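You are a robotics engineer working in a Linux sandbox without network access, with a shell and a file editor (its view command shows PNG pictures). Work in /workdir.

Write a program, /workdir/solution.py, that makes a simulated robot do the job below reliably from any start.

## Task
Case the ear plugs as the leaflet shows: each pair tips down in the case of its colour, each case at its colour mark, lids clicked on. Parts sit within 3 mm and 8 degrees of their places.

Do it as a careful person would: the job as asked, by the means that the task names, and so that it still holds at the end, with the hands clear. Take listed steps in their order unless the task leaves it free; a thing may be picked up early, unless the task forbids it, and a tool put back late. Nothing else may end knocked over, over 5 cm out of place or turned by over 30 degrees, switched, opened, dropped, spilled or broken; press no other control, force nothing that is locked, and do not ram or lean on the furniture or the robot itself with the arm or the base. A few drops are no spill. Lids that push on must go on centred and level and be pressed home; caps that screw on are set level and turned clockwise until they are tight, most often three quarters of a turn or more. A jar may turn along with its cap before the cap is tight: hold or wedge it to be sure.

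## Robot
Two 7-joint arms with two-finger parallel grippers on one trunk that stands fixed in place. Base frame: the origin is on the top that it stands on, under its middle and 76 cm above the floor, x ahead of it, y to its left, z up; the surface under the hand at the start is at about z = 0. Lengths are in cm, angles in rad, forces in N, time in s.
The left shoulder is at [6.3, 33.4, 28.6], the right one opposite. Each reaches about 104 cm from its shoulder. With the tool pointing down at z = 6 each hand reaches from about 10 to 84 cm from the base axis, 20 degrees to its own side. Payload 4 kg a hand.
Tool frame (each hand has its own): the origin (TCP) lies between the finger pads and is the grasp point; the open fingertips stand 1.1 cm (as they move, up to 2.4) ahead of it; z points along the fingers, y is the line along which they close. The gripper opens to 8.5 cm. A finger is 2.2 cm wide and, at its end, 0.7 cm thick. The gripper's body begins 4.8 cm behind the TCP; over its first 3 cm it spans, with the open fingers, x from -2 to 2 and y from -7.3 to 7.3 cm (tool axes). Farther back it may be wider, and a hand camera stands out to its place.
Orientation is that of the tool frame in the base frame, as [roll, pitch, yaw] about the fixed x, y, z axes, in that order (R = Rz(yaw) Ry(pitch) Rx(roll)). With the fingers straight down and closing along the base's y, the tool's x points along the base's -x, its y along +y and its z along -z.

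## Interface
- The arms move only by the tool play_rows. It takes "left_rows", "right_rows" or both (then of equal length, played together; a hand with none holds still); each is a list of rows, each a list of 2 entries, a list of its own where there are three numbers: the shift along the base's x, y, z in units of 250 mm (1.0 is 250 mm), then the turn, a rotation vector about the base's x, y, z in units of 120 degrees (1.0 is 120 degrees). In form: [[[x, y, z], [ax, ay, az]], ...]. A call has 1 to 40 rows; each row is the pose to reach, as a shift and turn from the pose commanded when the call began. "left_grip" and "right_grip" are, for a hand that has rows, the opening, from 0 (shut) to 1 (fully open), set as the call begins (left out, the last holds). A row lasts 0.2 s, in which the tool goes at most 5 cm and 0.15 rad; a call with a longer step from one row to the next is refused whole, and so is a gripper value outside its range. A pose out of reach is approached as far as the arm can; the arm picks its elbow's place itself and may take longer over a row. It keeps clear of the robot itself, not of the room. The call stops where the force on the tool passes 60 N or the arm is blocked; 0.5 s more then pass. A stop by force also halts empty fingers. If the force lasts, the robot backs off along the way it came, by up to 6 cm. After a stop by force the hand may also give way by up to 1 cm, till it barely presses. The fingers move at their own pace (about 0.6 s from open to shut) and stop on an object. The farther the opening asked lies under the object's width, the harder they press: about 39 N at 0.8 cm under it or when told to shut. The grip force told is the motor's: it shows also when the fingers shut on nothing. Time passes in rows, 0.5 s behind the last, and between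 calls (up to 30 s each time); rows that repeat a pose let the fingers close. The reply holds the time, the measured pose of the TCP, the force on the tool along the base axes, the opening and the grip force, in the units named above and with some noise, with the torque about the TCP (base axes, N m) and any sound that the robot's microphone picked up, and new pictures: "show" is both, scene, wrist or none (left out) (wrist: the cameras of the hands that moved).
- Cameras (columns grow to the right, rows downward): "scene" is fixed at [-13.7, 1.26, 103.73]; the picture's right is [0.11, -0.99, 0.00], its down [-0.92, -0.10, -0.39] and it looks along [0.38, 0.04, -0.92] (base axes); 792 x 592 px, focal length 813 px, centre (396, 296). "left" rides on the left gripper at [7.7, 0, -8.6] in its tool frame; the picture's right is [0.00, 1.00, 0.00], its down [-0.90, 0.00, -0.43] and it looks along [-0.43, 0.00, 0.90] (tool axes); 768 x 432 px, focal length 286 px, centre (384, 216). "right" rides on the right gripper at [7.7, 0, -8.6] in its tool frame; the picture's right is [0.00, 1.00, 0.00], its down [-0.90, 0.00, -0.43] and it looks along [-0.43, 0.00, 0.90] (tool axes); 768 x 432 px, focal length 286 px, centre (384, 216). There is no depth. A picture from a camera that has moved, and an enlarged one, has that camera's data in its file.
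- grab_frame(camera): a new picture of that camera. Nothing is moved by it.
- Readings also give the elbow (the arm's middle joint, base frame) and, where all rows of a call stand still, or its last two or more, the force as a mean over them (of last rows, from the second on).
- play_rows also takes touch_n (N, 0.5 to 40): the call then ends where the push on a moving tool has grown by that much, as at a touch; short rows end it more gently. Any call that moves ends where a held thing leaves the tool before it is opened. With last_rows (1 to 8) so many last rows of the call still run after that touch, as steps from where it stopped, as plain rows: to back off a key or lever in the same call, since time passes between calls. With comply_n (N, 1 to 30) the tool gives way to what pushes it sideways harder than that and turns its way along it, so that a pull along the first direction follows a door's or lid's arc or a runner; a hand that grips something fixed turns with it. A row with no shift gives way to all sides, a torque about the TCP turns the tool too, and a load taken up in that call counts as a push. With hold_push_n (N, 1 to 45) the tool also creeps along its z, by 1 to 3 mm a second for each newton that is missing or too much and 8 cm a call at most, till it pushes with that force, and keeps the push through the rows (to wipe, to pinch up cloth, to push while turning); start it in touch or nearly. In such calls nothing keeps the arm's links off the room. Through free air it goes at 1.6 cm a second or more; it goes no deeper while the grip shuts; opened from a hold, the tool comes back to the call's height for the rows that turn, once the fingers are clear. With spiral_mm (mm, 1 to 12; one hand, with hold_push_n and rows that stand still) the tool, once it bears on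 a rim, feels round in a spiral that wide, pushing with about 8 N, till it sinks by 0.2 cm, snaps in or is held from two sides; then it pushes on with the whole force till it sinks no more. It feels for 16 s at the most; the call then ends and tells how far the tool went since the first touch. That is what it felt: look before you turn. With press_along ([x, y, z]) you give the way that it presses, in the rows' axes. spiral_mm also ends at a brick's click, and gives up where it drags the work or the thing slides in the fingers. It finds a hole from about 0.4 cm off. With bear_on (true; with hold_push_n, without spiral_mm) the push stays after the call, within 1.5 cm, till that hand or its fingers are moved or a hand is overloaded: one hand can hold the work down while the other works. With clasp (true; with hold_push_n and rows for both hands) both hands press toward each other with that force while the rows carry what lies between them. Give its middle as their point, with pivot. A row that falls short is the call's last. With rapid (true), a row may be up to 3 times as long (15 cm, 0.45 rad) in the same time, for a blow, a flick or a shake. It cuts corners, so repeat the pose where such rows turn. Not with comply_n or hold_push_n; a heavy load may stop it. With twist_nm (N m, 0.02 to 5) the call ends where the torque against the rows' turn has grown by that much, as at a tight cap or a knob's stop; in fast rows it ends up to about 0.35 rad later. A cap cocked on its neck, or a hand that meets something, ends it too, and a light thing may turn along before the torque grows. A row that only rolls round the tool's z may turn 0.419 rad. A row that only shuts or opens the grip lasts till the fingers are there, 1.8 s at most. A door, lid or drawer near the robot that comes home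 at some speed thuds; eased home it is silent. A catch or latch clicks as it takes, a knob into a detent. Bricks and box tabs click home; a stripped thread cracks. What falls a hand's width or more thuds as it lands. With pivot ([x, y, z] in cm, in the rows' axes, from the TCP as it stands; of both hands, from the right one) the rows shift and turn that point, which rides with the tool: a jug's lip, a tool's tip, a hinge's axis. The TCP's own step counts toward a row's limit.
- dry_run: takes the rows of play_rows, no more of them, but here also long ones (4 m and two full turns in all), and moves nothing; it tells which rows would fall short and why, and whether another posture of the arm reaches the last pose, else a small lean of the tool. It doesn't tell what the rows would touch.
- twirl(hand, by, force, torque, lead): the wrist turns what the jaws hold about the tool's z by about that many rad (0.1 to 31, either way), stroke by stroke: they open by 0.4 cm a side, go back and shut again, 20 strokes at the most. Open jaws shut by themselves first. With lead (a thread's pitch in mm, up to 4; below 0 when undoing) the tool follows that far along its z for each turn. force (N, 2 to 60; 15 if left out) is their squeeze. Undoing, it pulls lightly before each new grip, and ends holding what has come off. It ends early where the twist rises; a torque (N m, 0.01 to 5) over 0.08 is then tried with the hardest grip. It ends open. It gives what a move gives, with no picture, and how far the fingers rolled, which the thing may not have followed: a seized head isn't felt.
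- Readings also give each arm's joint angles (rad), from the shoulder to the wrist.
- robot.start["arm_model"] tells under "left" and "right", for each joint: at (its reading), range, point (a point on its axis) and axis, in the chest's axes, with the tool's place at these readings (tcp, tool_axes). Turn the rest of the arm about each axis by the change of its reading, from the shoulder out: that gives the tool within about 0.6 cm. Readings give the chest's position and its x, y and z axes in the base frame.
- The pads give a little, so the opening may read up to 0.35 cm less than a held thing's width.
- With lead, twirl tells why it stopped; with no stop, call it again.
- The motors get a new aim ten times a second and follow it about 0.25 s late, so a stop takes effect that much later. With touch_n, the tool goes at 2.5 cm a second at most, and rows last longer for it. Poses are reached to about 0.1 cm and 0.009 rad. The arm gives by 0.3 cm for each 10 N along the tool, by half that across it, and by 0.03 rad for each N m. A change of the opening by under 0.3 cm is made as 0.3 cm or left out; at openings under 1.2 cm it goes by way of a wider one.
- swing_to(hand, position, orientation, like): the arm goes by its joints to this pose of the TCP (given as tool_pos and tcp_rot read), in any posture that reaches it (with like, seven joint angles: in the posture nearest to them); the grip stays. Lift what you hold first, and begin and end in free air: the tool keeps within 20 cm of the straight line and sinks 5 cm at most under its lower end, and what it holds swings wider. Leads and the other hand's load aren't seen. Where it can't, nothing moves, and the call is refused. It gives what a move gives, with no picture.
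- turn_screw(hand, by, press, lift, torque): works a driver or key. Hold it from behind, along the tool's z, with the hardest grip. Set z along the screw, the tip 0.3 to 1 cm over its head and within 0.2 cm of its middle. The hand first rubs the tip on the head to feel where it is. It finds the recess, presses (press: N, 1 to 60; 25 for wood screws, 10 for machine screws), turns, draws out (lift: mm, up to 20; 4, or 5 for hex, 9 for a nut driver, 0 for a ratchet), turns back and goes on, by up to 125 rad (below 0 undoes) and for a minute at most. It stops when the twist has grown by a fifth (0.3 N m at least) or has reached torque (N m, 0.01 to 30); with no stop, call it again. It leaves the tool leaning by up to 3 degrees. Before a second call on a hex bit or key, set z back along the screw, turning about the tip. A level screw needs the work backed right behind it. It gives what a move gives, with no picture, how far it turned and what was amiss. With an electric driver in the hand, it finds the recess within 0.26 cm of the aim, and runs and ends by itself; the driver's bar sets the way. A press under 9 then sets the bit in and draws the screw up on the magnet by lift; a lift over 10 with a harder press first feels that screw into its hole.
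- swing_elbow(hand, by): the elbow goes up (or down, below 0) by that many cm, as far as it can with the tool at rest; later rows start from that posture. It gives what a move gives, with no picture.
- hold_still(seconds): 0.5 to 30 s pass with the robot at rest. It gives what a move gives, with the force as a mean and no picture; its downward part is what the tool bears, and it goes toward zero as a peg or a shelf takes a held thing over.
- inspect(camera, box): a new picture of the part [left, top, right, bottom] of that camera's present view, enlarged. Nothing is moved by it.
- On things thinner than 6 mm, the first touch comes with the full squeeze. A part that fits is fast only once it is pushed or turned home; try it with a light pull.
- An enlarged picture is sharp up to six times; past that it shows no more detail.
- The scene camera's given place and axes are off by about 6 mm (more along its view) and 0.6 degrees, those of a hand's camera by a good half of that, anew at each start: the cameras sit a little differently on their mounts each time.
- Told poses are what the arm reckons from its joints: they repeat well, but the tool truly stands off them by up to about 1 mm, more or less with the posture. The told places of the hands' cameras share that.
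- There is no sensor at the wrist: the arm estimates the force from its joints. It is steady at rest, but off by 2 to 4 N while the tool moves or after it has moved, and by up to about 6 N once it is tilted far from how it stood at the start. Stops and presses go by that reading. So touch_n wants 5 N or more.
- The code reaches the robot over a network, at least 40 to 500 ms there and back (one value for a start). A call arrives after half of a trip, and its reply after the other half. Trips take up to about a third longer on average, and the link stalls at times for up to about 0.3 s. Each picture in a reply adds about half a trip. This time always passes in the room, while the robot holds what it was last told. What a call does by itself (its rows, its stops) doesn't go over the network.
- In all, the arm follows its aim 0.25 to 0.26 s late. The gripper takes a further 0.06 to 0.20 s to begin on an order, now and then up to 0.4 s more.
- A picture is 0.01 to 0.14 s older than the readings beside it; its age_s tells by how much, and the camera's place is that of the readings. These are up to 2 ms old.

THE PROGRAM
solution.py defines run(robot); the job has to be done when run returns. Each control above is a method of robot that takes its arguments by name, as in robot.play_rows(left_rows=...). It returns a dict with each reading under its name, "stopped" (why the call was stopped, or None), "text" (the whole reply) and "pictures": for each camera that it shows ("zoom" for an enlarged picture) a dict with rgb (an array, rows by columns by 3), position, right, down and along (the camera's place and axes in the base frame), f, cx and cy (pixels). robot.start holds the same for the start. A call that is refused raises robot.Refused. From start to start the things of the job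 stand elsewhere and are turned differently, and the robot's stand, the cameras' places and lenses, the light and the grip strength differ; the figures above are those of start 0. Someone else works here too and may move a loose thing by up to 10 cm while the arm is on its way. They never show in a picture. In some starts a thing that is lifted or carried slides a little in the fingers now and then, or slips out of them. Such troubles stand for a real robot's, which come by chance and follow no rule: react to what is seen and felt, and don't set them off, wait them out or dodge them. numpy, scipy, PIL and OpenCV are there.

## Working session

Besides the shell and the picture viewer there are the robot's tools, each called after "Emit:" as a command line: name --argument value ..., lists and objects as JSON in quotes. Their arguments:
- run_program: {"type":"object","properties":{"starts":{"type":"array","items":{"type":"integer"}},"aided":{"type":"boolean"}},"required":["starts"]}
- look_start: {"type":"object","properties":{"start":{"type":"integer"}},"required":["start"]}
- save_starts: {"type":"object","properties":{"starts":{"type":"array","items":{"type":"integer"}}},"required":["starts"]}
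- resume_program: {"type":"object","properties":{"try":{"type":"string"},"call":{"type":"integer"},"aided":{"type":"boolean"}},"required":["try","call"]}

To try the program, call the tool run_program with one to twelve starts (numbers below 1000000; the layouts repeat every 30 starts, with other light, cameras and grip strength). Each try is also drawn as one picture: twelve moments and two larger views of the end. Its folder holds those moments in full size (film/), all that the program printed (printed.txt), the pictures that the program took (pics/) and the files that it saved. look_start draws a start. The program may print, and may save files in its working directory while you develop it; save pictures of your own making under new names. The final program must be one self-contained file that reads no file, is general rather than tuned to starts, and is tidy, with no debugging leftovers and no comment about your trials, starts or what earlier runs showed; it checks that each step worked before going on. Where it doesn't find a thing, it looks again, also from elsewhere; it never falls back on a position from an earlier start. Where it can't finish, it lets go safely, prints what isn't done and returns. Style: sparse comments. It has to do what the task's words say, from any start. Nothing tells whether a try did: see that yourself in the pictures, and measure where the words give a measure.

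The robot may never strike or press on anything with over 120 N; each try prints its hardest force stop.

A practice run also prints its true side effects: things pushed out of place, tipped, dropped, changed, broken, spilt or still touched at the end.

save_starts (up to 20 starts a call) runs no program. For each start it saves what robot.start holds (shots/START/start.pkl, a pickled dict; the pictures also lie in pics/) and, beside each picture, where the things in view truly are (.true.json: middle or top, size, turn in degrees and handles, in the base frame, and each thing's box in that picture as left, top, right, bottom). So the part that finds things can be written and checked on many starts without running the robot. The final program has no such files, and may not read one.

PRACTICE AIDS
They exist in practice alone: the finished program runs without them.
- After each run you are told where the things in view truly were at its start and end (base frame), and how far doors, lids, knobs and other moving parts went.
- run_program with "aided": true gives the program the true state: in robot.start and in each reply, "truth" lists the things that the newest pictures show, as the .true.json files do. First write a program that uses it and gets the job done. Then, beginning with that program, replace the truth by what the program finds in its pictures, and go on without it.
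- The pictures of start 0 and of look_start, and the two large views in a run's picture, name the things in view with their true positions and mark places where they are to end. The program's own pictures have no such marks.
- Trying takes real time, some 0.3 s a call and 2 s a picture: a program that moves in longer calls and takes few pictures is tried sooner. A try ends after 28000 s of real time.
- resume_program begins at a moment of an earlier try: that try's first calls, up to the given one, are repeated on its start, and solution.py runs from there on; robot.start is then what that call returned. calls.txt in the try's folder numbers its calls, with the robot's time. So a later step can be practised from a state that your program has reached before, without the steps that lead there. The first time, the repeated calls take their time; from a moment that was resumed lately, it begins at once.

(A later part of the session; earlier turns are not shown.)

View /workdir/runs/060_start452/film.png

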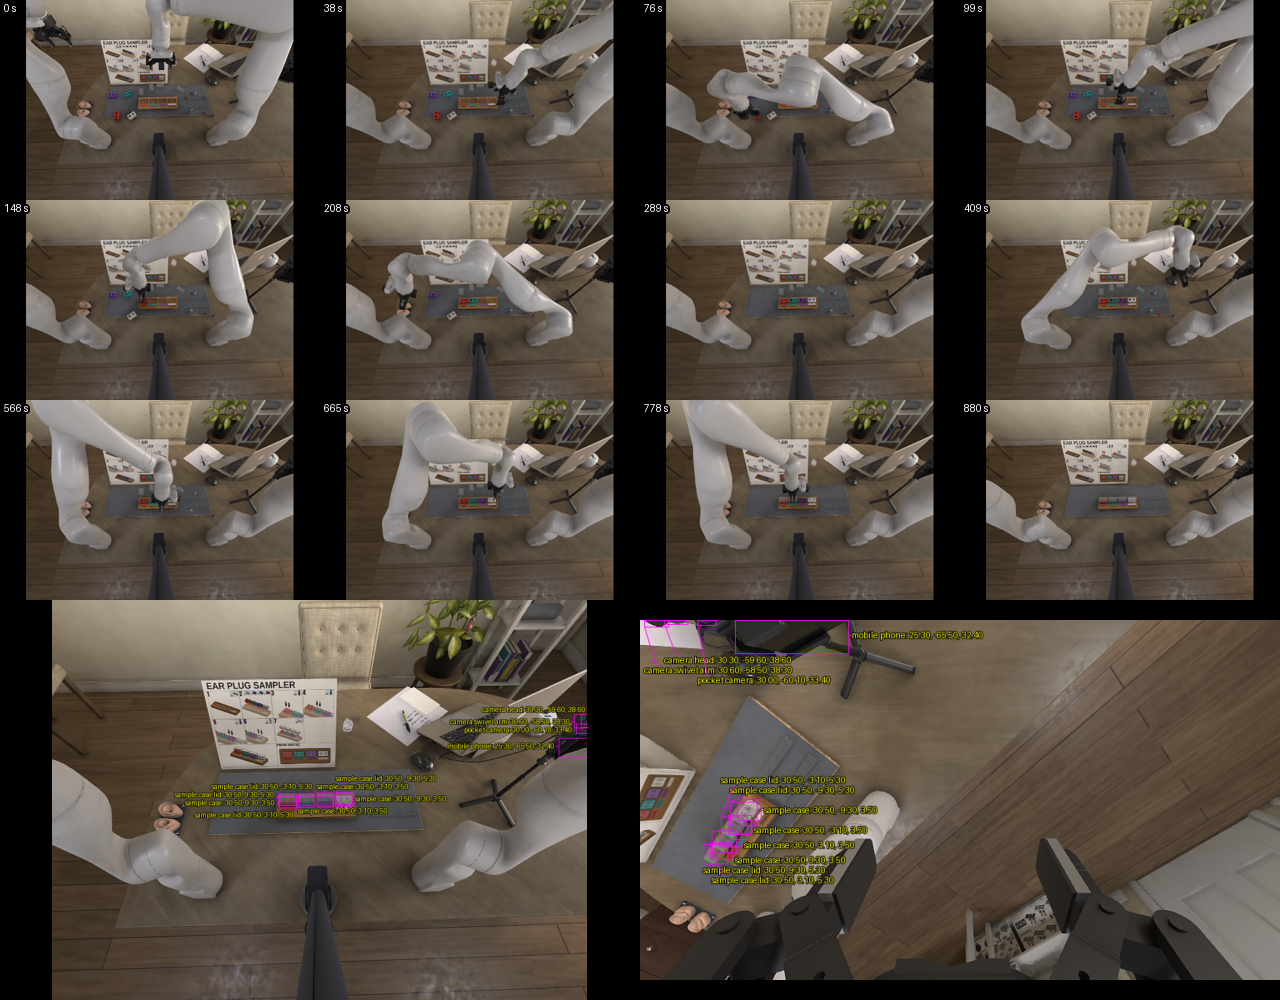

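View /workdir/v/a.png

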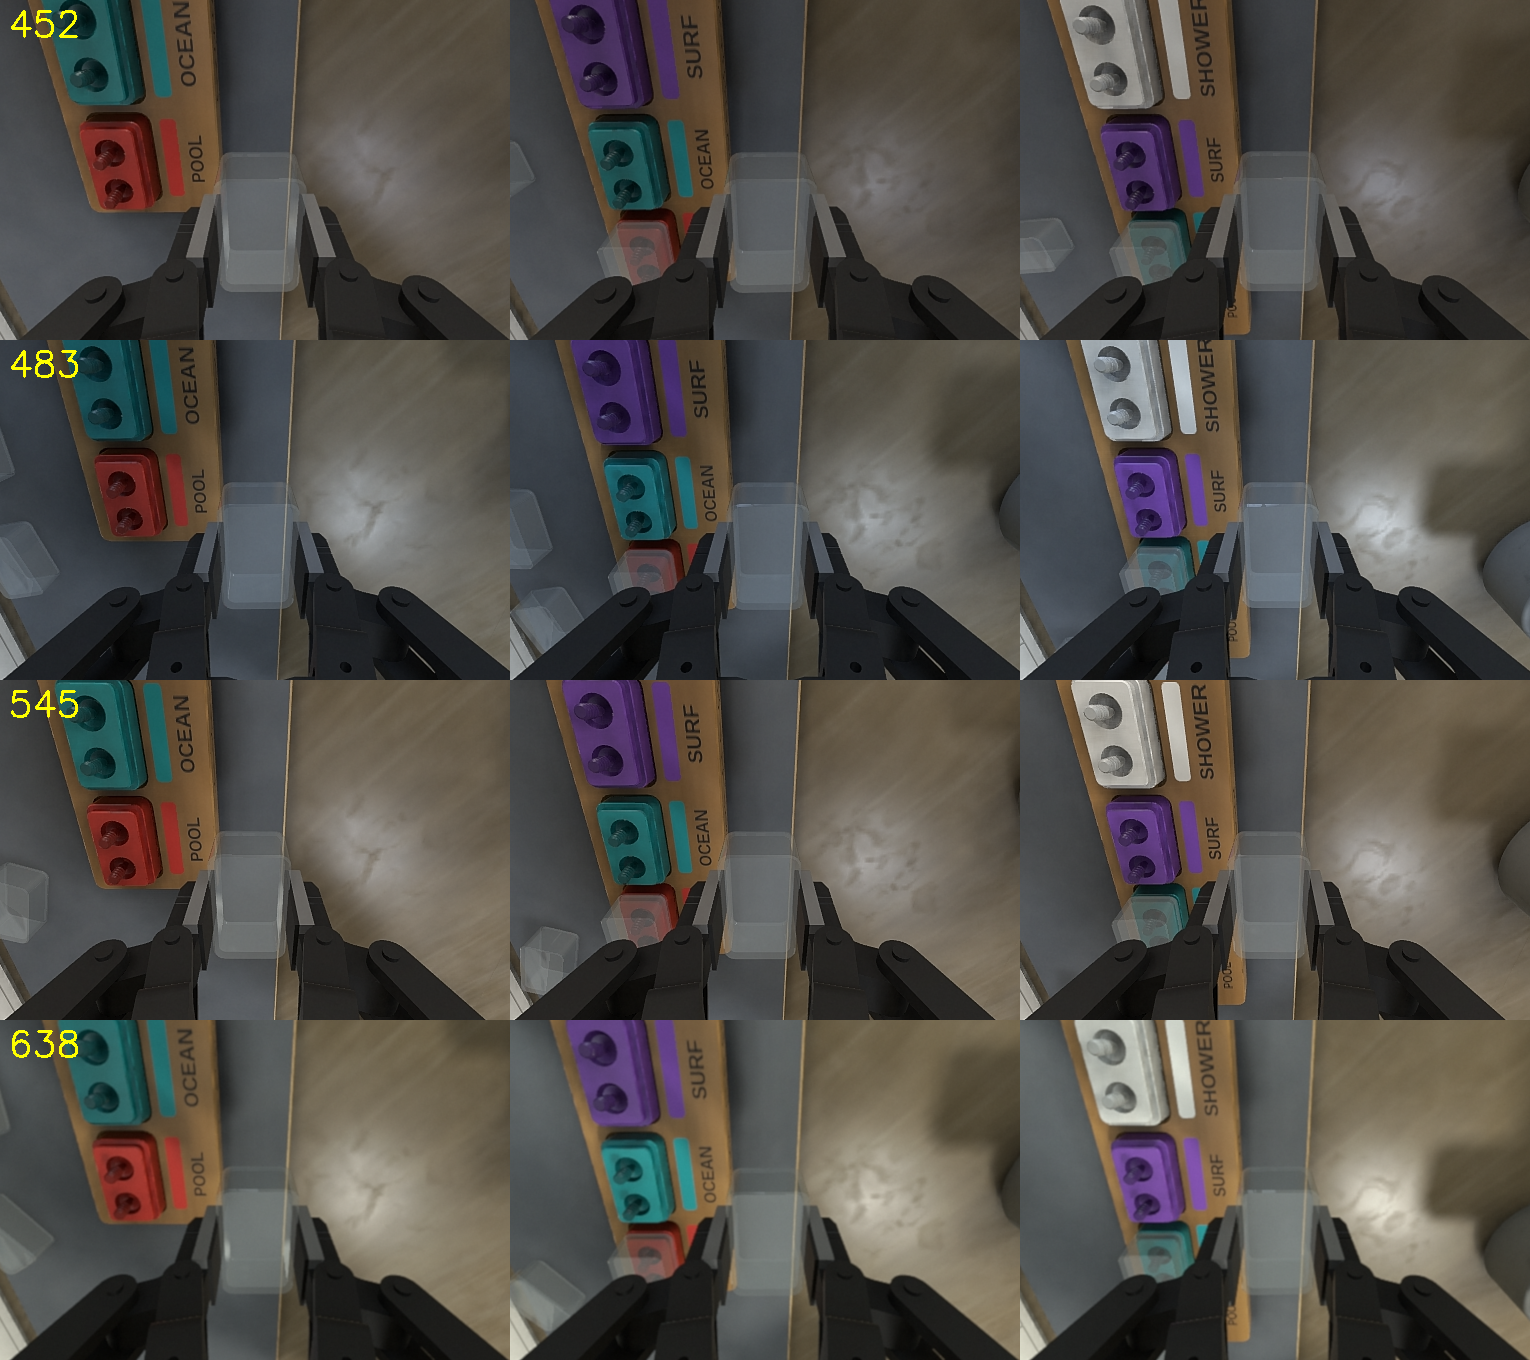

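```bash
cd /workdir && sed -n 1,560p solution.py
```

```text
"""Cases the ear plugs: cases into the stand, pairs of plugs into the cases, lids clicked on.

Lengths are in cm, angles in rad. Poses are 4 x 4 matrices in the base frame.
"""
import contextlib
import copy
import itertools
from dataclasses import dataclass
from functools import partial

import cv2
import numpy as np
from scipy.spatial.transform import Rotation

X, Y, Z = np.eye(3)
DOWN = np.diag([-1.0, 1.0, -1.0])
rad = np.radians


class Failed(Exception):
    """A step didn't work; it may be tried again."""


class Missing(Failed):
    """A part can't be found anywhere."""


# ---------------------------------------------------------------- geometry

def turn(vector):
    return cv2.Rodrigues(np.asarray(vector, float))[0]


def rotvec(R):
    return Rotation.from_matrix(R).as_rotvec()


def pose(p=(0, 0, 0), R=np.eye(3)):
    T = np.eye(4)
    T[:3, :3], T[:3, 3] = R, p
    return T


def shifted(T, by):
    return pose(T[:3, 3] + by, T[:3, :3])


def inv(T):
    return pose(-T[:3, :3].T @ T[:3, 3], T[:3, :3].T)


def apply(T, points):
    return np.asarray(points) @ T[:3, :3].T + T[:3, 3]


def norm(v):
    return np.linalg.norm(v, axis=-1)


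def unit(v):
    return v / (norm(v)[..., None] + 1e-12)


def swing(a, b):
    """Rotation vector of the least turn that takes direction a to direction b."""
    axis = np.cross(a, b)
    if norm(axis) < 1e-9:
        return np.zeros(3) if a @ b > 0 else np.pi * unit(np.cross(a, (0.6, 0.8, 0.01)))
    return unit(axis) * np.arctan2(norm(axis), a @ b)


def angle(a, b):
    return np.arctan2(norm(np.cross(a, b)), a @ b)


def heading_of(T):
    return np.arctan2(T[1, 0], T[0, 0])


def tool_axes(heading, lean=0.0, side=0.0):
    """Heading 0 has the camera toward the robot; a positive lean raises the camera's side."""
    return turn(Z * heading) @ DOWN @ turn(Y * lean) @ turn(X * side)



# ---------------------------------------------------------------- shapes

COLOURS = ("red", "teal", "purple", "white")
BOARD_TOP, STAND_TOP = 0.9, 3.1
PLACES = (9.3, 3.1, -3.1, -9.3)
MARK_X, POCKET_X, POCKET_DEPTH = -1.48, 1.2, 0.7
HOLE_X, PLUG_SEAT, LID_SEAT = 1.15, 0.5, 1.8
CUBE = np.array(list(itertools.product((-1.0, 1.0), repeat=3)))


def box(x, y, z):
    """A box, as the matrix that takes the cube from -1 to 1 there."""
    spans = np.array([x, y, z], float)
    return pose(spans.mean(1), np.diag((spans[:, 1] - spans[:, 0]) / 2))


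def bar(a, b, half_x, half_y):
    """A box from a to b, both in the y-z plane."""
    a, b = np.array(a), np.array(b)
    return pose((a + b) / 2, np.c_[X * half_x, np.cross(unit(b - a), X) * half_y, (b - a) / 2])


def drum(radius, z):
    """Boxes that together make an eight-sided column."""
    slab = box((-radius, radius), (-0.41 * radius, 0.41 * radius), z)
    return [pose(R=turn(Z * a)) @ slab for a in rad((0, 45, 90, 135))]


def ring(half_x, half_y, radius, z, at=(0, 0)):
    points = []
    for k, (sx, sy) in enumerate(((1, 1), (-1, 1), (-1, -1), (1, -1))):
        a = (k + np.linspace(0, 1, 6)) * np.pi / 2
        points.append(np.c_[at[0] + sx * (half_x - radius) + radius * np.cos(a),
                            at[1] + sy * (half_y - radius) + radius * np.sin(a), np.full(6, z)])
    return np.vstack(points)


def circle(radius, z, at=(0, 0)):
    a = np.linspace(0, 2 * np.pi, 20, endpoint=False)
    return np.c_[at[0] + radius * np.cos(a), at[1] + radius * np.sin(a), np.full(20, z)]


def lathe(*profile):
    return np.vstack([circle(r, z) for z, r in profile])


@dataclass
class Shape:
    """Convex pieces make the silhouette; rims are flat outlines that face up. The origin is at the foot."""
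    pieces: list
    rims: list
    boxes: list
    middle: float


CASE = Shape([np.vstack([ring(2.7, 1.6, 0.55, 0.05), ring(2.7, 1.6, 0.55, 1.75)]),
              np.vstack([ring(2.5, 1.4, 0.45, 1.8), ring(2.5, 1.4, 0.45, 2.15), ring(2.35, 1.3, 0.35, 2.3)])],
             [(circle(0.78, 2.3, (x, 0)), "dark") for x in (-HOLE_X, HOLE_X)],
             [box((-2.7, 2.7), (-1.6, 1.6), (0, 1.8)), box((-2.5, 2.5), (-1.4, 1.4), (1.8, 2.3))], 1.15)
CASE_TOP = Shape([np.vstack([ring(2.7, 1.6, 0.55, z) for z in (0.6, 1.75)]), CASE.pieces[1]], CASE.rims, [], 1.15)
LID = Shape([np.vstack([ring(2.7, 1.6, 0.55, 0), ring(2.7, 1.6, 0.55, 2.1), ring(2.5, 1.4, 0.35, 2.3)])],
            [], [box((-2.7, 2.7), (-1.6, 1.6), (0, 2.3))], 1.15)
PLUG = Shape([lathe((0, 0.18), (0.45, 0.375), (0.93, 0.515), (1.47, 0.62)),
              lathe((1.47, 0.3), (2.95, 0.3), (3.0, 0.25))], [],
             [box((-0.55, 0.55), (-0.55, 0.55), (0.2, 1.55)), box((-0.3, 0.3), (-0.3, 0.3), (0, 3))], 1.5)
HOLE = Shape([], [(circle(0.78, 2.3 - PLUG_SEAT), "dark")], [], 2.3 - PLUG_SEAT)
STEM = Shape([lathe((1.75, 0.3), (2.95, 0.3), (3.0, 0.25))], [], [], 2.5)
STAND = Shape([np.vstack([ring(4.16, 13.01, 0.6, 0), ring(4.2, 13.1, 0.6, -2.2)])],
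              [(ring(0.45, 2.5, 0.2, 0, (MARK_X, y)), "any") for y in PLACES],
              [box((-4.2, 4.2), (-13.1, 13.1), (-2.2, 0))], 0.0)
BOARD = Shape([], [(ring(12, 35, 0.01, 0), "any")],
              [box((-12, 12), (-35, 35), (-2, 0))] +
              [box((x - 1.25, x + 1.25), (-33.4, -17.2), (0, 1.9)) for x in (-6.2, 0.2)], 0.0)
LEAFLET = Shape([], [], [pose(R=turn(Y * rad(20))) @ box((0, 3), (-21, 21), (0, 28.5))], 0.0)
MAST = box((-12, 8.5), (-5, 5), (0, 99))
BEYOND = np.array([box((21, 60), (-60, 60), (-1, 6)), box((-9, 60), (43, 60), (-1, 4)),
                   box((12, 60), (-60, -39), (-1, 4)), box((-9, 60), (-80, -54), (-1, 42))])
SHAPES = {"case": CASE, "plug": PLUG, "lid": LID}


@dataclass(eq=False)
class Thing:
    kind: str
    colour: str
    pose: np.ndarray
    score: float = 0.0

    @property
    def shape(self):
        return SHAPES[self.kind]

    @property
    def centre(self):
        return apply(self.pose, Z * self.shape.middle)

    @property
    def tilt(self):
        return angle(self.pose[:3, 2], Z)

    @property
    def boxes(self):
        return self.pose @ np.array(self.shape.boxes)

    @property
    def name(self):
        return f"{self.colour} {self.kind}"


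FULL_OPENING = 8.5


def fingertip(opening):
    """How far the fingertips stand ahead of the TCP."""
    return np.sqrt(5.75 ** 2 - (opening / 2 - 0.55) ** 2) - 3.36


def fingers(opening):
    """Boxes of the two fingers in the tool frame; the pads come first."""
    w, tip = opening / 2, fingertip(opening)
    one = [box((-1.1, 1.1), (w, w + 0.7), (tip - 3.8, tip)),
           box((-0.75, 0.75), (w + 0.7, w + 1.3), (tip - 3.8, tip - 1.15)),
           box((-1.9, 1.9), (w + 0.1, w + 1.25), (tip - 5.1, tip - 3.9)),
           bar((0, w + 0.7, tip - 4.5), (0, 1.3, -7.7), 1.9, 0.6),
           bar((0, w + 1.0, tip - 4.3), (0, w + 2.4, tip - 6.3), 1.35, 0.6),
           bar((0, w + 2.4, tip - 6.1), (0, 3.6 + 0.7 * w, -8.0), 1.35, 0.65)]
    return np.array([mirror @ part for part in one for mirror in (np.eye(4), np.diag([1.0, -1, 1, 1]))])


HAND = np.array([box((-3.8, 3.8), (-4.3, 4.3), (-14, -7)), *drum(4.2, (-33, -14)),
                 pose((7.7, 0, -8.6), turn(Y * rad(-25.5))) @ box((-1.7, 1.7), (-2.3, 2.3), (-3, 0.3))])


# ---------------------------------------------------------------- pictures

def cue(rgb, name):
    """Grows by about 1 from the surroundings to a thing of that colour."""
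    r, g, b = np.moveaxis(rgb, -1, 0)
    total = r + g + b + 30
    if name == "red":
        return np.minimum(np.minimum(r - g, r - b), r - 2 * g + b) / total / 0.3
    if name == "teal":
        return (np.minimum(g, b) - r) / total / 0.22
    if name == "purple":
        return np.minimum(b - g, 2 * (r - g)) / total / 0.18
    if name == "wood":
        return np.clip((r - b) / total / 0.14, 0, 1) - np.clip(cue(rgb, "red"), 0, 1)
    if name == "dark":
        return -np.log(total) / 0.5
    return np.log(np.minimum(np.minimum(r, g), b) + 10) / (0.7 if name == "white" else 0.2)


def camera_pose(picture):
    return pose(picture["position"], turn(rotvec(np.c_[picture["right"], picture["down"], picture["along"]])))


class View:
    """A hand camera's picture, with a mask of what the fingers hide."""

    def __init__(self, picture, arm):
        self.arm, self.tool = arm, arm.pose
        self.rgb = cv2.GaussianBlur(np.asarray(picture["rgb"], np.float32), (0, 0), 0.7)
        self.told = camera_pose(picture)
        self.f, self.centre = picture["f"], np.array([picture["cx"], picture["cy"]]) - 0.5
        self.hidden = np.zeros(self.rgb.shape[:2], np.uint8)
        self.hide(self.tool @ np.concatenate([fingers(arm.opening), HAND[:1]]), 0.0 if arm.calibrated else 0.5)

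    @property
    def camera(self):
        return self.told @ self.arm.mount

    def project(self, points):
        q = apply(inv(self.camera), points)
        return q[..., :2] / np.maximum(q[..., 2:], 0.5) * self.f + self.centre

    def scale(self, point):
        return self.f / max(apply(inv(self.camera), point)[2], 0.5)

    def hide(self, boxes, margin):
        for B in boxes:
            corners = self.project(apply(B, CUBE * (1 + margin / norm(B[:3, :3].T))))
            cv2.fillConvexPoly(self.hidden, cv2.convexHull(np.clip(corners, -2e4, 2e4).astype(np.int32)), 1)

    def without(self, boxes, margin=0.1):
        view = copy.copy(self)
        view.hidden = self.hidden.copy()
        view.hide(boxes, margin)
        return view

    def shows(self, point):
        eye = self.camera[:3, 3]
        return self.sample(self.project([[point]]))[1].all() and angle(point - eye, -Z) < rad(58)

    def sample(self, uv):
        """Colours at a grid of picture points, and where they count."""
        uv = np.clip(uv, -9, 9000).astype(np.float32)
        hidden = cv2.remap(self.hidden, uv, None, cv2.INTER_NEAREST, borderValue=1)
        return cv2.remap(self.rgb, uv, None, cv2.INTER_LINEAR, borderMode=cv2.BORDER_REPLICATE), hidden == 0


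def along_loop(points, uv, spacing):
    """Evenly spaced points of a closed outline, their pixels and their outward normals."""
    edges = np.roll(uv, -1, 0) - uv
    ends = np.r_[0, np.cumsum(norm(edges))]
    s = np.arange(spacing / 2, max(ends[-1], spacing), max(spacing, ends[-1] / 400))
    k = np.minimum(np.searchsorted(ends, s), len(uv)) - 1
    t = ((s - ends[k]) / (ends[k + 1] - ends[k] + 1e-9))[:, None]
    outward = np.sign(np.sum(uv[:, 0] * edges[:, 1] - uv[:, 1] * edges[:, 0]))
    return points[k] + t * (np.roll(points, -1, 0)[k] - points[k]), unit(edges[k, ::-1]) * (outward, -outward)


def outlines(shape, T, view, colour):
    """What the view should show of the shape: points, normals in the picture and cue of each outline."""
    spacing = max(2.5, 0.12 * view.scale(T[:3, 3]))
    hulls, found = [], []
    for piece in shape.pieces:
        points = apply(T, piece)
        uv = view.project(points)
        k = cv2.convexHull(uv.astype(np.float32), returnPoints=False)[:, 0]
        hulls.append((points[k], uv[k]))
    for own in hulls:
        points, normals = along_loop(*own, spacing)
        for other in hulls:
            if other is not own:
                corners, inward = along_loop(other[1], other[1], spacing)
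                outside = ((view.project(points)[:, None] - corners) * inward).sum(2).max(1) > 0.3
                points, normals = points[outside], normals[outside]
        found.append((points, normals, colour))
    if unit(view.camera[:3, 3] - T[:3, 3]) @ T[:3, 2] > 0.25:
        for rim, name in shape.rims:
            points = apply(T, rim)
            found.append((*along_loop(points, view.project(points), spacing), name))
    return [outline for outline in found if len(outline[0])]


def find_edges(shape, T, view, colour, reach):
    """Searches across the outlines, reach cm to each side.

    Gives for each point in sight: the point, the slope of its pixel offset with its place, the edge's offset in
    pixels and the edge's strength from 0 to 1; also the share of the points that is in sight.
    """
    scale = view.scale(T[:3, 3])
    step = max(reach * scale, 1.5) / 8
    span = int(np.ceil(max(1.0, 0.025 * scale) / step))
    across = step * np.arange(-9 - span, 10 + span)
    camera, rows, total = view.camera, [np.zeros((0, 8))], 1
    for points, normals, name in outlines(shape, T, view, colour):
        grid = view.project(points)[:, None] + across[:, None] * normals[:, None]
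        aside = normals[:, None, ::-1] * (1, -1) * max(0.8, 0.04 * scale)
        samples = [view.sample(grid + k * aside) for k in (-1, 0, 1)]
        rgb, seen = np.mean([s[0] for s in samples], 0), samples[1][1]
        if name == "any":
            rise = norm(rgb[:, :-2 * span] - rgb[:, 2 * span:]) / (rgb[:, span:-span].mean(2) + 20) / 0.2
        else:
            level = cue(rgb, name)
            rise = (level[:, :-2 * span] - level[:, 2 * span:]) / 0.5
        rise *= seen[:, :-2 * span] & seen[:, 2 * span:]
        peak = (rise[:, 1:-1] >= rise[:, :-2]) & (rise[:, 1:-1] >= rise[:, 2:])
        k = np.argmax(peak * np.tanh(rise[:, 1:-1]) * (1 - 0.6 * np.linspace(-1, 1, 17) ** 2), 1)
        i = np.arange(len(k))
        a, b, c = rise[i, k], rise[i, k + 1], rise[i, k + 2]
        offset = step * (k - 8 + np.clip(0.5 * (a - c) / np.minimum(a - 2 * b + c, -1e-6), -0.5, 0.5))
        q = apply(inv(camera), points)
        slope = np.c_[normals, -(normals * q[:, :2]).sum(1) / q[:, 2]] * (view.f / q[:, 2:]) @ camera[:3, :3].T
        in_sight = seen[:, 9:10 + 2 * span].all(1) & (q[:, 2] > 1)
        rows.append(np.c_[points, slope, offset, np.clip(b, 0, 1) * peak[i, k]][in_sight])
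        total += len(points)
    rows = np.vstack(rows)
    return rows[:, :3], rows[:, 3:6], rows[:, 6], rows[:, 7], len(rows) / total


def robust_step(J, offsets, weights, tolerance, stiffness, pull):
    step = np.zeros(J.shape[1])
    for _ in range(4):
        w = weights / (1 + ((offsets - J @ step) / tolerance) ** 2) / tolerance ** 2
        step = np.linalg.solve(J.T @ (J * w[:, None]) + stiffness, J.T @ (w * offsets) + stiffness @ pull)
    return step


def nudged(T, step, about):
    R = turn(step[3:])
    return pose(about + step[:3] + R @ (T[:3, 3] - about), R @ T[:3, :3])


FREE = (3, 3, 3, 1, 1, 1)
FLAT = (3, 3, 1e-3, 1e-4, 1e-4, 1)


def fit(shape, start, views, colour, reaches=(0.6, 0.4, 0.25, 0.15, 0.1), play=FREE, axes=np.eye(3)):
    """Moves the shape onto its edges in the views. Gives its pose and a score from 0 to 1.

    Play tells how far it may well lie from the start, along and about the given axes.
    """
    T, frame = start, np.kron(np.eye(2), axes)
    stiffness = frame @ np.diag(1 / np.square(play)) @ frame.T
    for reach in reaches if views else ():
        centre = apply(T, Z * shape.middle)
        found = [find_edges(shape, T, view, colour, reach) for view in views]
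        points, slopes, offsets, strengths = (np.concatenate(part) for part in list(zip(*found))[:4])
        pull = np.r_[apply(start, Z * shape.middle) - centre, rotvec(start[:3, :3] @ T[:3, :3].T)]
        J = np.c_[slopes, np.cross(points - centre, slopes)]
        tolerance = np.maximum(0.5, 0.35 * reach * norm(slopes))
        T = nudged(T, robust_step(J, offsets, 0.2 * strengths, tolerance, stiffness, pull), centre)
    return T, agreement(shape, T, views, colour)


def agreement(shape, T, views, colour):
    hits = sights = 0.0
    for view in views:
        _, slopes, offsets, strengths, share = find_edges(shape, T, view, colour, 0.12)
        if len(offsets):
            hits += share * np.mean(strengths / (1 + (offsets / np.maximum(1.0, 0.06 * norm(slopes))) ** 4))
            sights += share
    return hits / max(sights, 0.3)


# ---------------------------------------------------------------- finding things

CELL = 0.15


class Chart:
    """A top view of part of the bench; rows go along x, columns along y."""

    def __init__(self, x, y):
        self.xy = np.stack(np.meshgrid(np.arange(*x, CELL), np.arange(*y, CELL), indexing="ij"), -1)

    def layer(self, view, z):
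        """The view laid on a level plane, and where it shows that plane steeply enough."""
        rgb, seen = view.sample(view.project(np.dstack([self.xy, np.full(self.xy.shape[:2], z)])))
        eye = view.camera[:3, 3]
        return rgb, seen & (norm(self.xy - eye[:2]) < 1.5 * (eye[2] - z))

    def inner(self, margin):
        return np.minimum(self.xy - self.xy[0, 0], self.xy[-1, -1] - self.xy).min(2) > margin

    def covered(self, boxes, margin):
        area = np.zeros(self.xy.shape[:2], np.uint8)
        for B in boxes:
            corners = apply(B, CUBE * (1 + margin / norm(B[:3, :3].T)))[:, :2]
            cv2.fillConvexPoly(area, cv2.convexHull(np.int32((corners - self.xy[0, 0])[:, ::-1] / CELL + 0.5)), 1)
        return area > 0

    def scan(self, image, pattern, radius, yaws):
        """The best match of a pattern at each place, and its turn. A pattern is a list of (weight, area)."""
        r = CELL * np.arange(-int(radius / CELL), int(radius / CELL) + 1)
        x, y = np.meshgrid(r, r, indexing="ij")
        scores = []
        for a in yaws:
            areas = pattern(x * np.cos(a) + y * np.sin(a), y * np.cos(a) - x * np.sin(a))
            kernel = sum(weight * area / area.sum() for weight, area in areas)
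            scores.append(cv2.filter2D(np.float32(image), -1, np.float32(kernel), borderType=cv2.BORDER_CONSTANT))
        return np.max(scores, 0), np.asarray(yaws)[np.argmax(scores, 0)]

    def best(self, scores, yaws, z):
        at = np.unravel_index(np.argmax(scores), scores.shape)
        return pose((*self.xy[at], z), turn(Z * yaws[at])), scores[at]


def rim_distance(u, v, half_u, half_v):
    return np.maximum(abs(u) - half_u, abs(v) - half_v)


def stand_pattern(u, v):
    rim = rim_distance(u, v, 4.2, 13.1)
    mark = np.min([rim_distance(u - MARK_X, v - y, 0.45, 2.5) for y in PLACES], 0)
    return [(1, (rim < 0) & (mark > 0) & ((rim > -0.7) | (mark < 0.4))), (-0.5, mark < 0),
            (-0.5, (rim > 0) & (rim < 1))]


def spot_stand(views, chart, yaws):
    """The stand's rough pose in each view, close to the place that the views agree on; also a score."""
    scans = [chart.scan((np.clip(cue(rgb, "wood"), 0, 1) - 0.5) * seen, stand_pattern, 15, yaws)
             for rgb, seen in (chart.layer(view, STAND_TOP) for view in views)]
    agreed, score = chart.best(sum(cv2.dilate(scores, np.ones((7, 7))) for scores, _ in scans), scans[0][1], STAND_TOP)
    near = norm(chart.xy - agreed[:2, 3]) < 2
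    starts = [chart.best(np.where(near, scores, -1), turns, STAND_TOP)[0] for scores, turns in scans]
    fitted = [fit(STAND, T, [view], "any", (0.5, 0.3, 0.2), FLAT)[0] for T, view in zip(starts, views)]
    return fitted, score / len(views)


def calibrate(arm, stand, views):
    """Finds the stand's pose and, the first time, how the hand's camera sits on its mount."""
    mount, give = arm.mount, 1e-3 if arm.calibrated else 1
    stiffness = np.diag(1 / np.square(np.r_[FLAT, np.repeat([0.5, 0.02], 3) * give]))
    chart = Chart(stand[0, 3] + np.array([-11, 11]), stand[1, 3] + np.array([-22, 22]))
    spotted = spot_stand(views, chart, [heading_of(stand)])[0]
    stand = spotted[0]
    for k, reach in enumerate((0.4, 0.4, 0.3, 0.2, 0.15, 0.1, 0.1)):
        parts = []
        for view, near in zip(views, [stand] * len(views) if k else spotted):
            points, slopes, offsets, strengths, _ = find_edges(STAND, near, view, "any", reach)
            offsets += (slopes * (points - apply(stand @ inv(near), points))).sum(1)
            R, eye = view.camera[:3, :3], view.camera[:3, 3]
            parts.append(np.c_[slopes, np.cross(points - stand[:3, 3], slopes), -slopes @ R,
                               -np.cross(points - eye, slopes) @ R, offsets, strengths])
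        parts = np.vstack(parts)
        back = inv(arm.mount) @ mount
        pull = np.r_[np.zeros(6), back[:3, 3], rotvec(back[:3, :3])]
        tolerance = 5 * reach if k else 8
        step = robust_step(parts[:, :12], parts[:, 12], parts[:, 13], tolerance, stiffness, pull)
        stand = nudged(stand, step[:6], stand[:3, 3])
        arm.mount = arm.mount @ pose(step[6:9], turn(step[9:]))
    return stand, agreement(STAND, stand, views, "any")


def standing_out(chart, view, z, colour):
    """How much each place of the plane at z has the colour; NaN where it isn't seen."""
    rgb, seen = chart.layer(view, z)
    level = cue(rgb, colour)
    if colour in ("white", "clear") and seen.any():
        steps = 30 if colour == "white" else 8
        coarse = np.where(seen, level, np.median(level[seen]))[::3, ::3]
        ground = cv2.medianBlur(np.uint8(np.clip(coarse * steps, 0, 255)), 25)
        level = level - cv2.resize(ground / np.float32(steps), level.shape[::-1])
    return np.where(seen, level, np.nan)


def hull(chart, views, z, colour):
    """The colour that nearly all views agree on at height z."""
    layers = np.sort([standing_out(chart, view, z, colour) for view in views], 0)
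    count = np.isfinite(layers).sum(0)
    return np.where(count > 1, np.take_along_axis(layers, (np.maximum(count - 1, 0) // 3)[None], 0)[0], 0)


def box_pattern(u, v):
    rim = rim_distance(u, v, 2.7, 1.6)
    return [(1, (rim < 0) & (rim > -0.8)), (-1, (rim > 0.3) & (rim < 1.1))]


def plug_pattern(u, v):
    r = np.hypot(u, v)
    return [(1, r < 0.4), (-1.4, (r > 1.0) & (r < 1.4))]


def leaflet_pattern(u, v):
    strip = (u > 0) & (u < 1)
    return [(1, strip & (abs(v) < 21)), (-0.7, (u < 0) & (u > -1) & (abs(v) < 21)),
            (-0.3, strip & (abs(v) > 21) & (abs(v) < 23))]


def find_leaflet(stand, views):
    """The middle of the leaflet's foot, or None."""
    chart = Chart(stand[0, 3] + np.array([9, 26]), (-50, 55))
    light = np.clip(hull(chart, views, 0.3, "white"), 0, 0.6)
    T, score = chart.best(*chart.scan(light, leaflet_pattern, 24, rad(np.arange(-9, 10, 1.5))), 0)
    return T if score > 0.2 else None


def resting_poses(kind, centre, yaw, tumbled):
    """The ways a thing with its middle about there may stand or lie."""
    if kind == "plug":
        turns = [np.eye(3)] + [turn(Z * a) @ turn(Y * rad(80)) for a in rad(np.arange(0, 360, 40))]
        if tumbled:
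            turns += [turn(Z * a) @ turn(Y * tilt) for tilt in rad((45, 145)) for a in rad(np.arange(0, 360, 90))]
    else:
        sides = [np.zeros(3)] + ([X * np.pi / 2, -X * np.pi / 2] if tumbled else [])
        turns = [turn(Z * (yaw + a)) @ turn(side) for side in sides for a in (0, 0.5, -0.5, np.pi / 2)]
        if tumbled:
            turns += [turn(Z * a) @ turn(Y * np.pi / 2) for a in rad(np.arange(0, 360, 45))]
    return [pose(centre - R[:, 2] * SHAPES[kind].middle, R) for R in turns]


def tidied(thing):
    """A plug's turn about its own axis can't be seen; it is chosen so that a lying plug's y is level."""
    if thing.kind == "plug":
        axis = thing.pose[:3, 2]
        twist = np.arctan2(axis[1], axis[0]) if thing.tilt > rad(45) else 0
        R = turn(swing(Z, axis)) @ turn(Z * twist) if thing.tilt < rad(160) else turn(swing(-Z, axis)) @ DOWN
        thing.pose = pose(thing.pose[:3, 3], R)
    return thing


def settled(thing, views):
    """Refits a thing as resting in the usual way, and keeps that if it fits about as well."""
    floors = np.array([0, BOARD_TOP, STAND_TOP, STAND_TOP - POCKET_DEPTH + 2.3])
```

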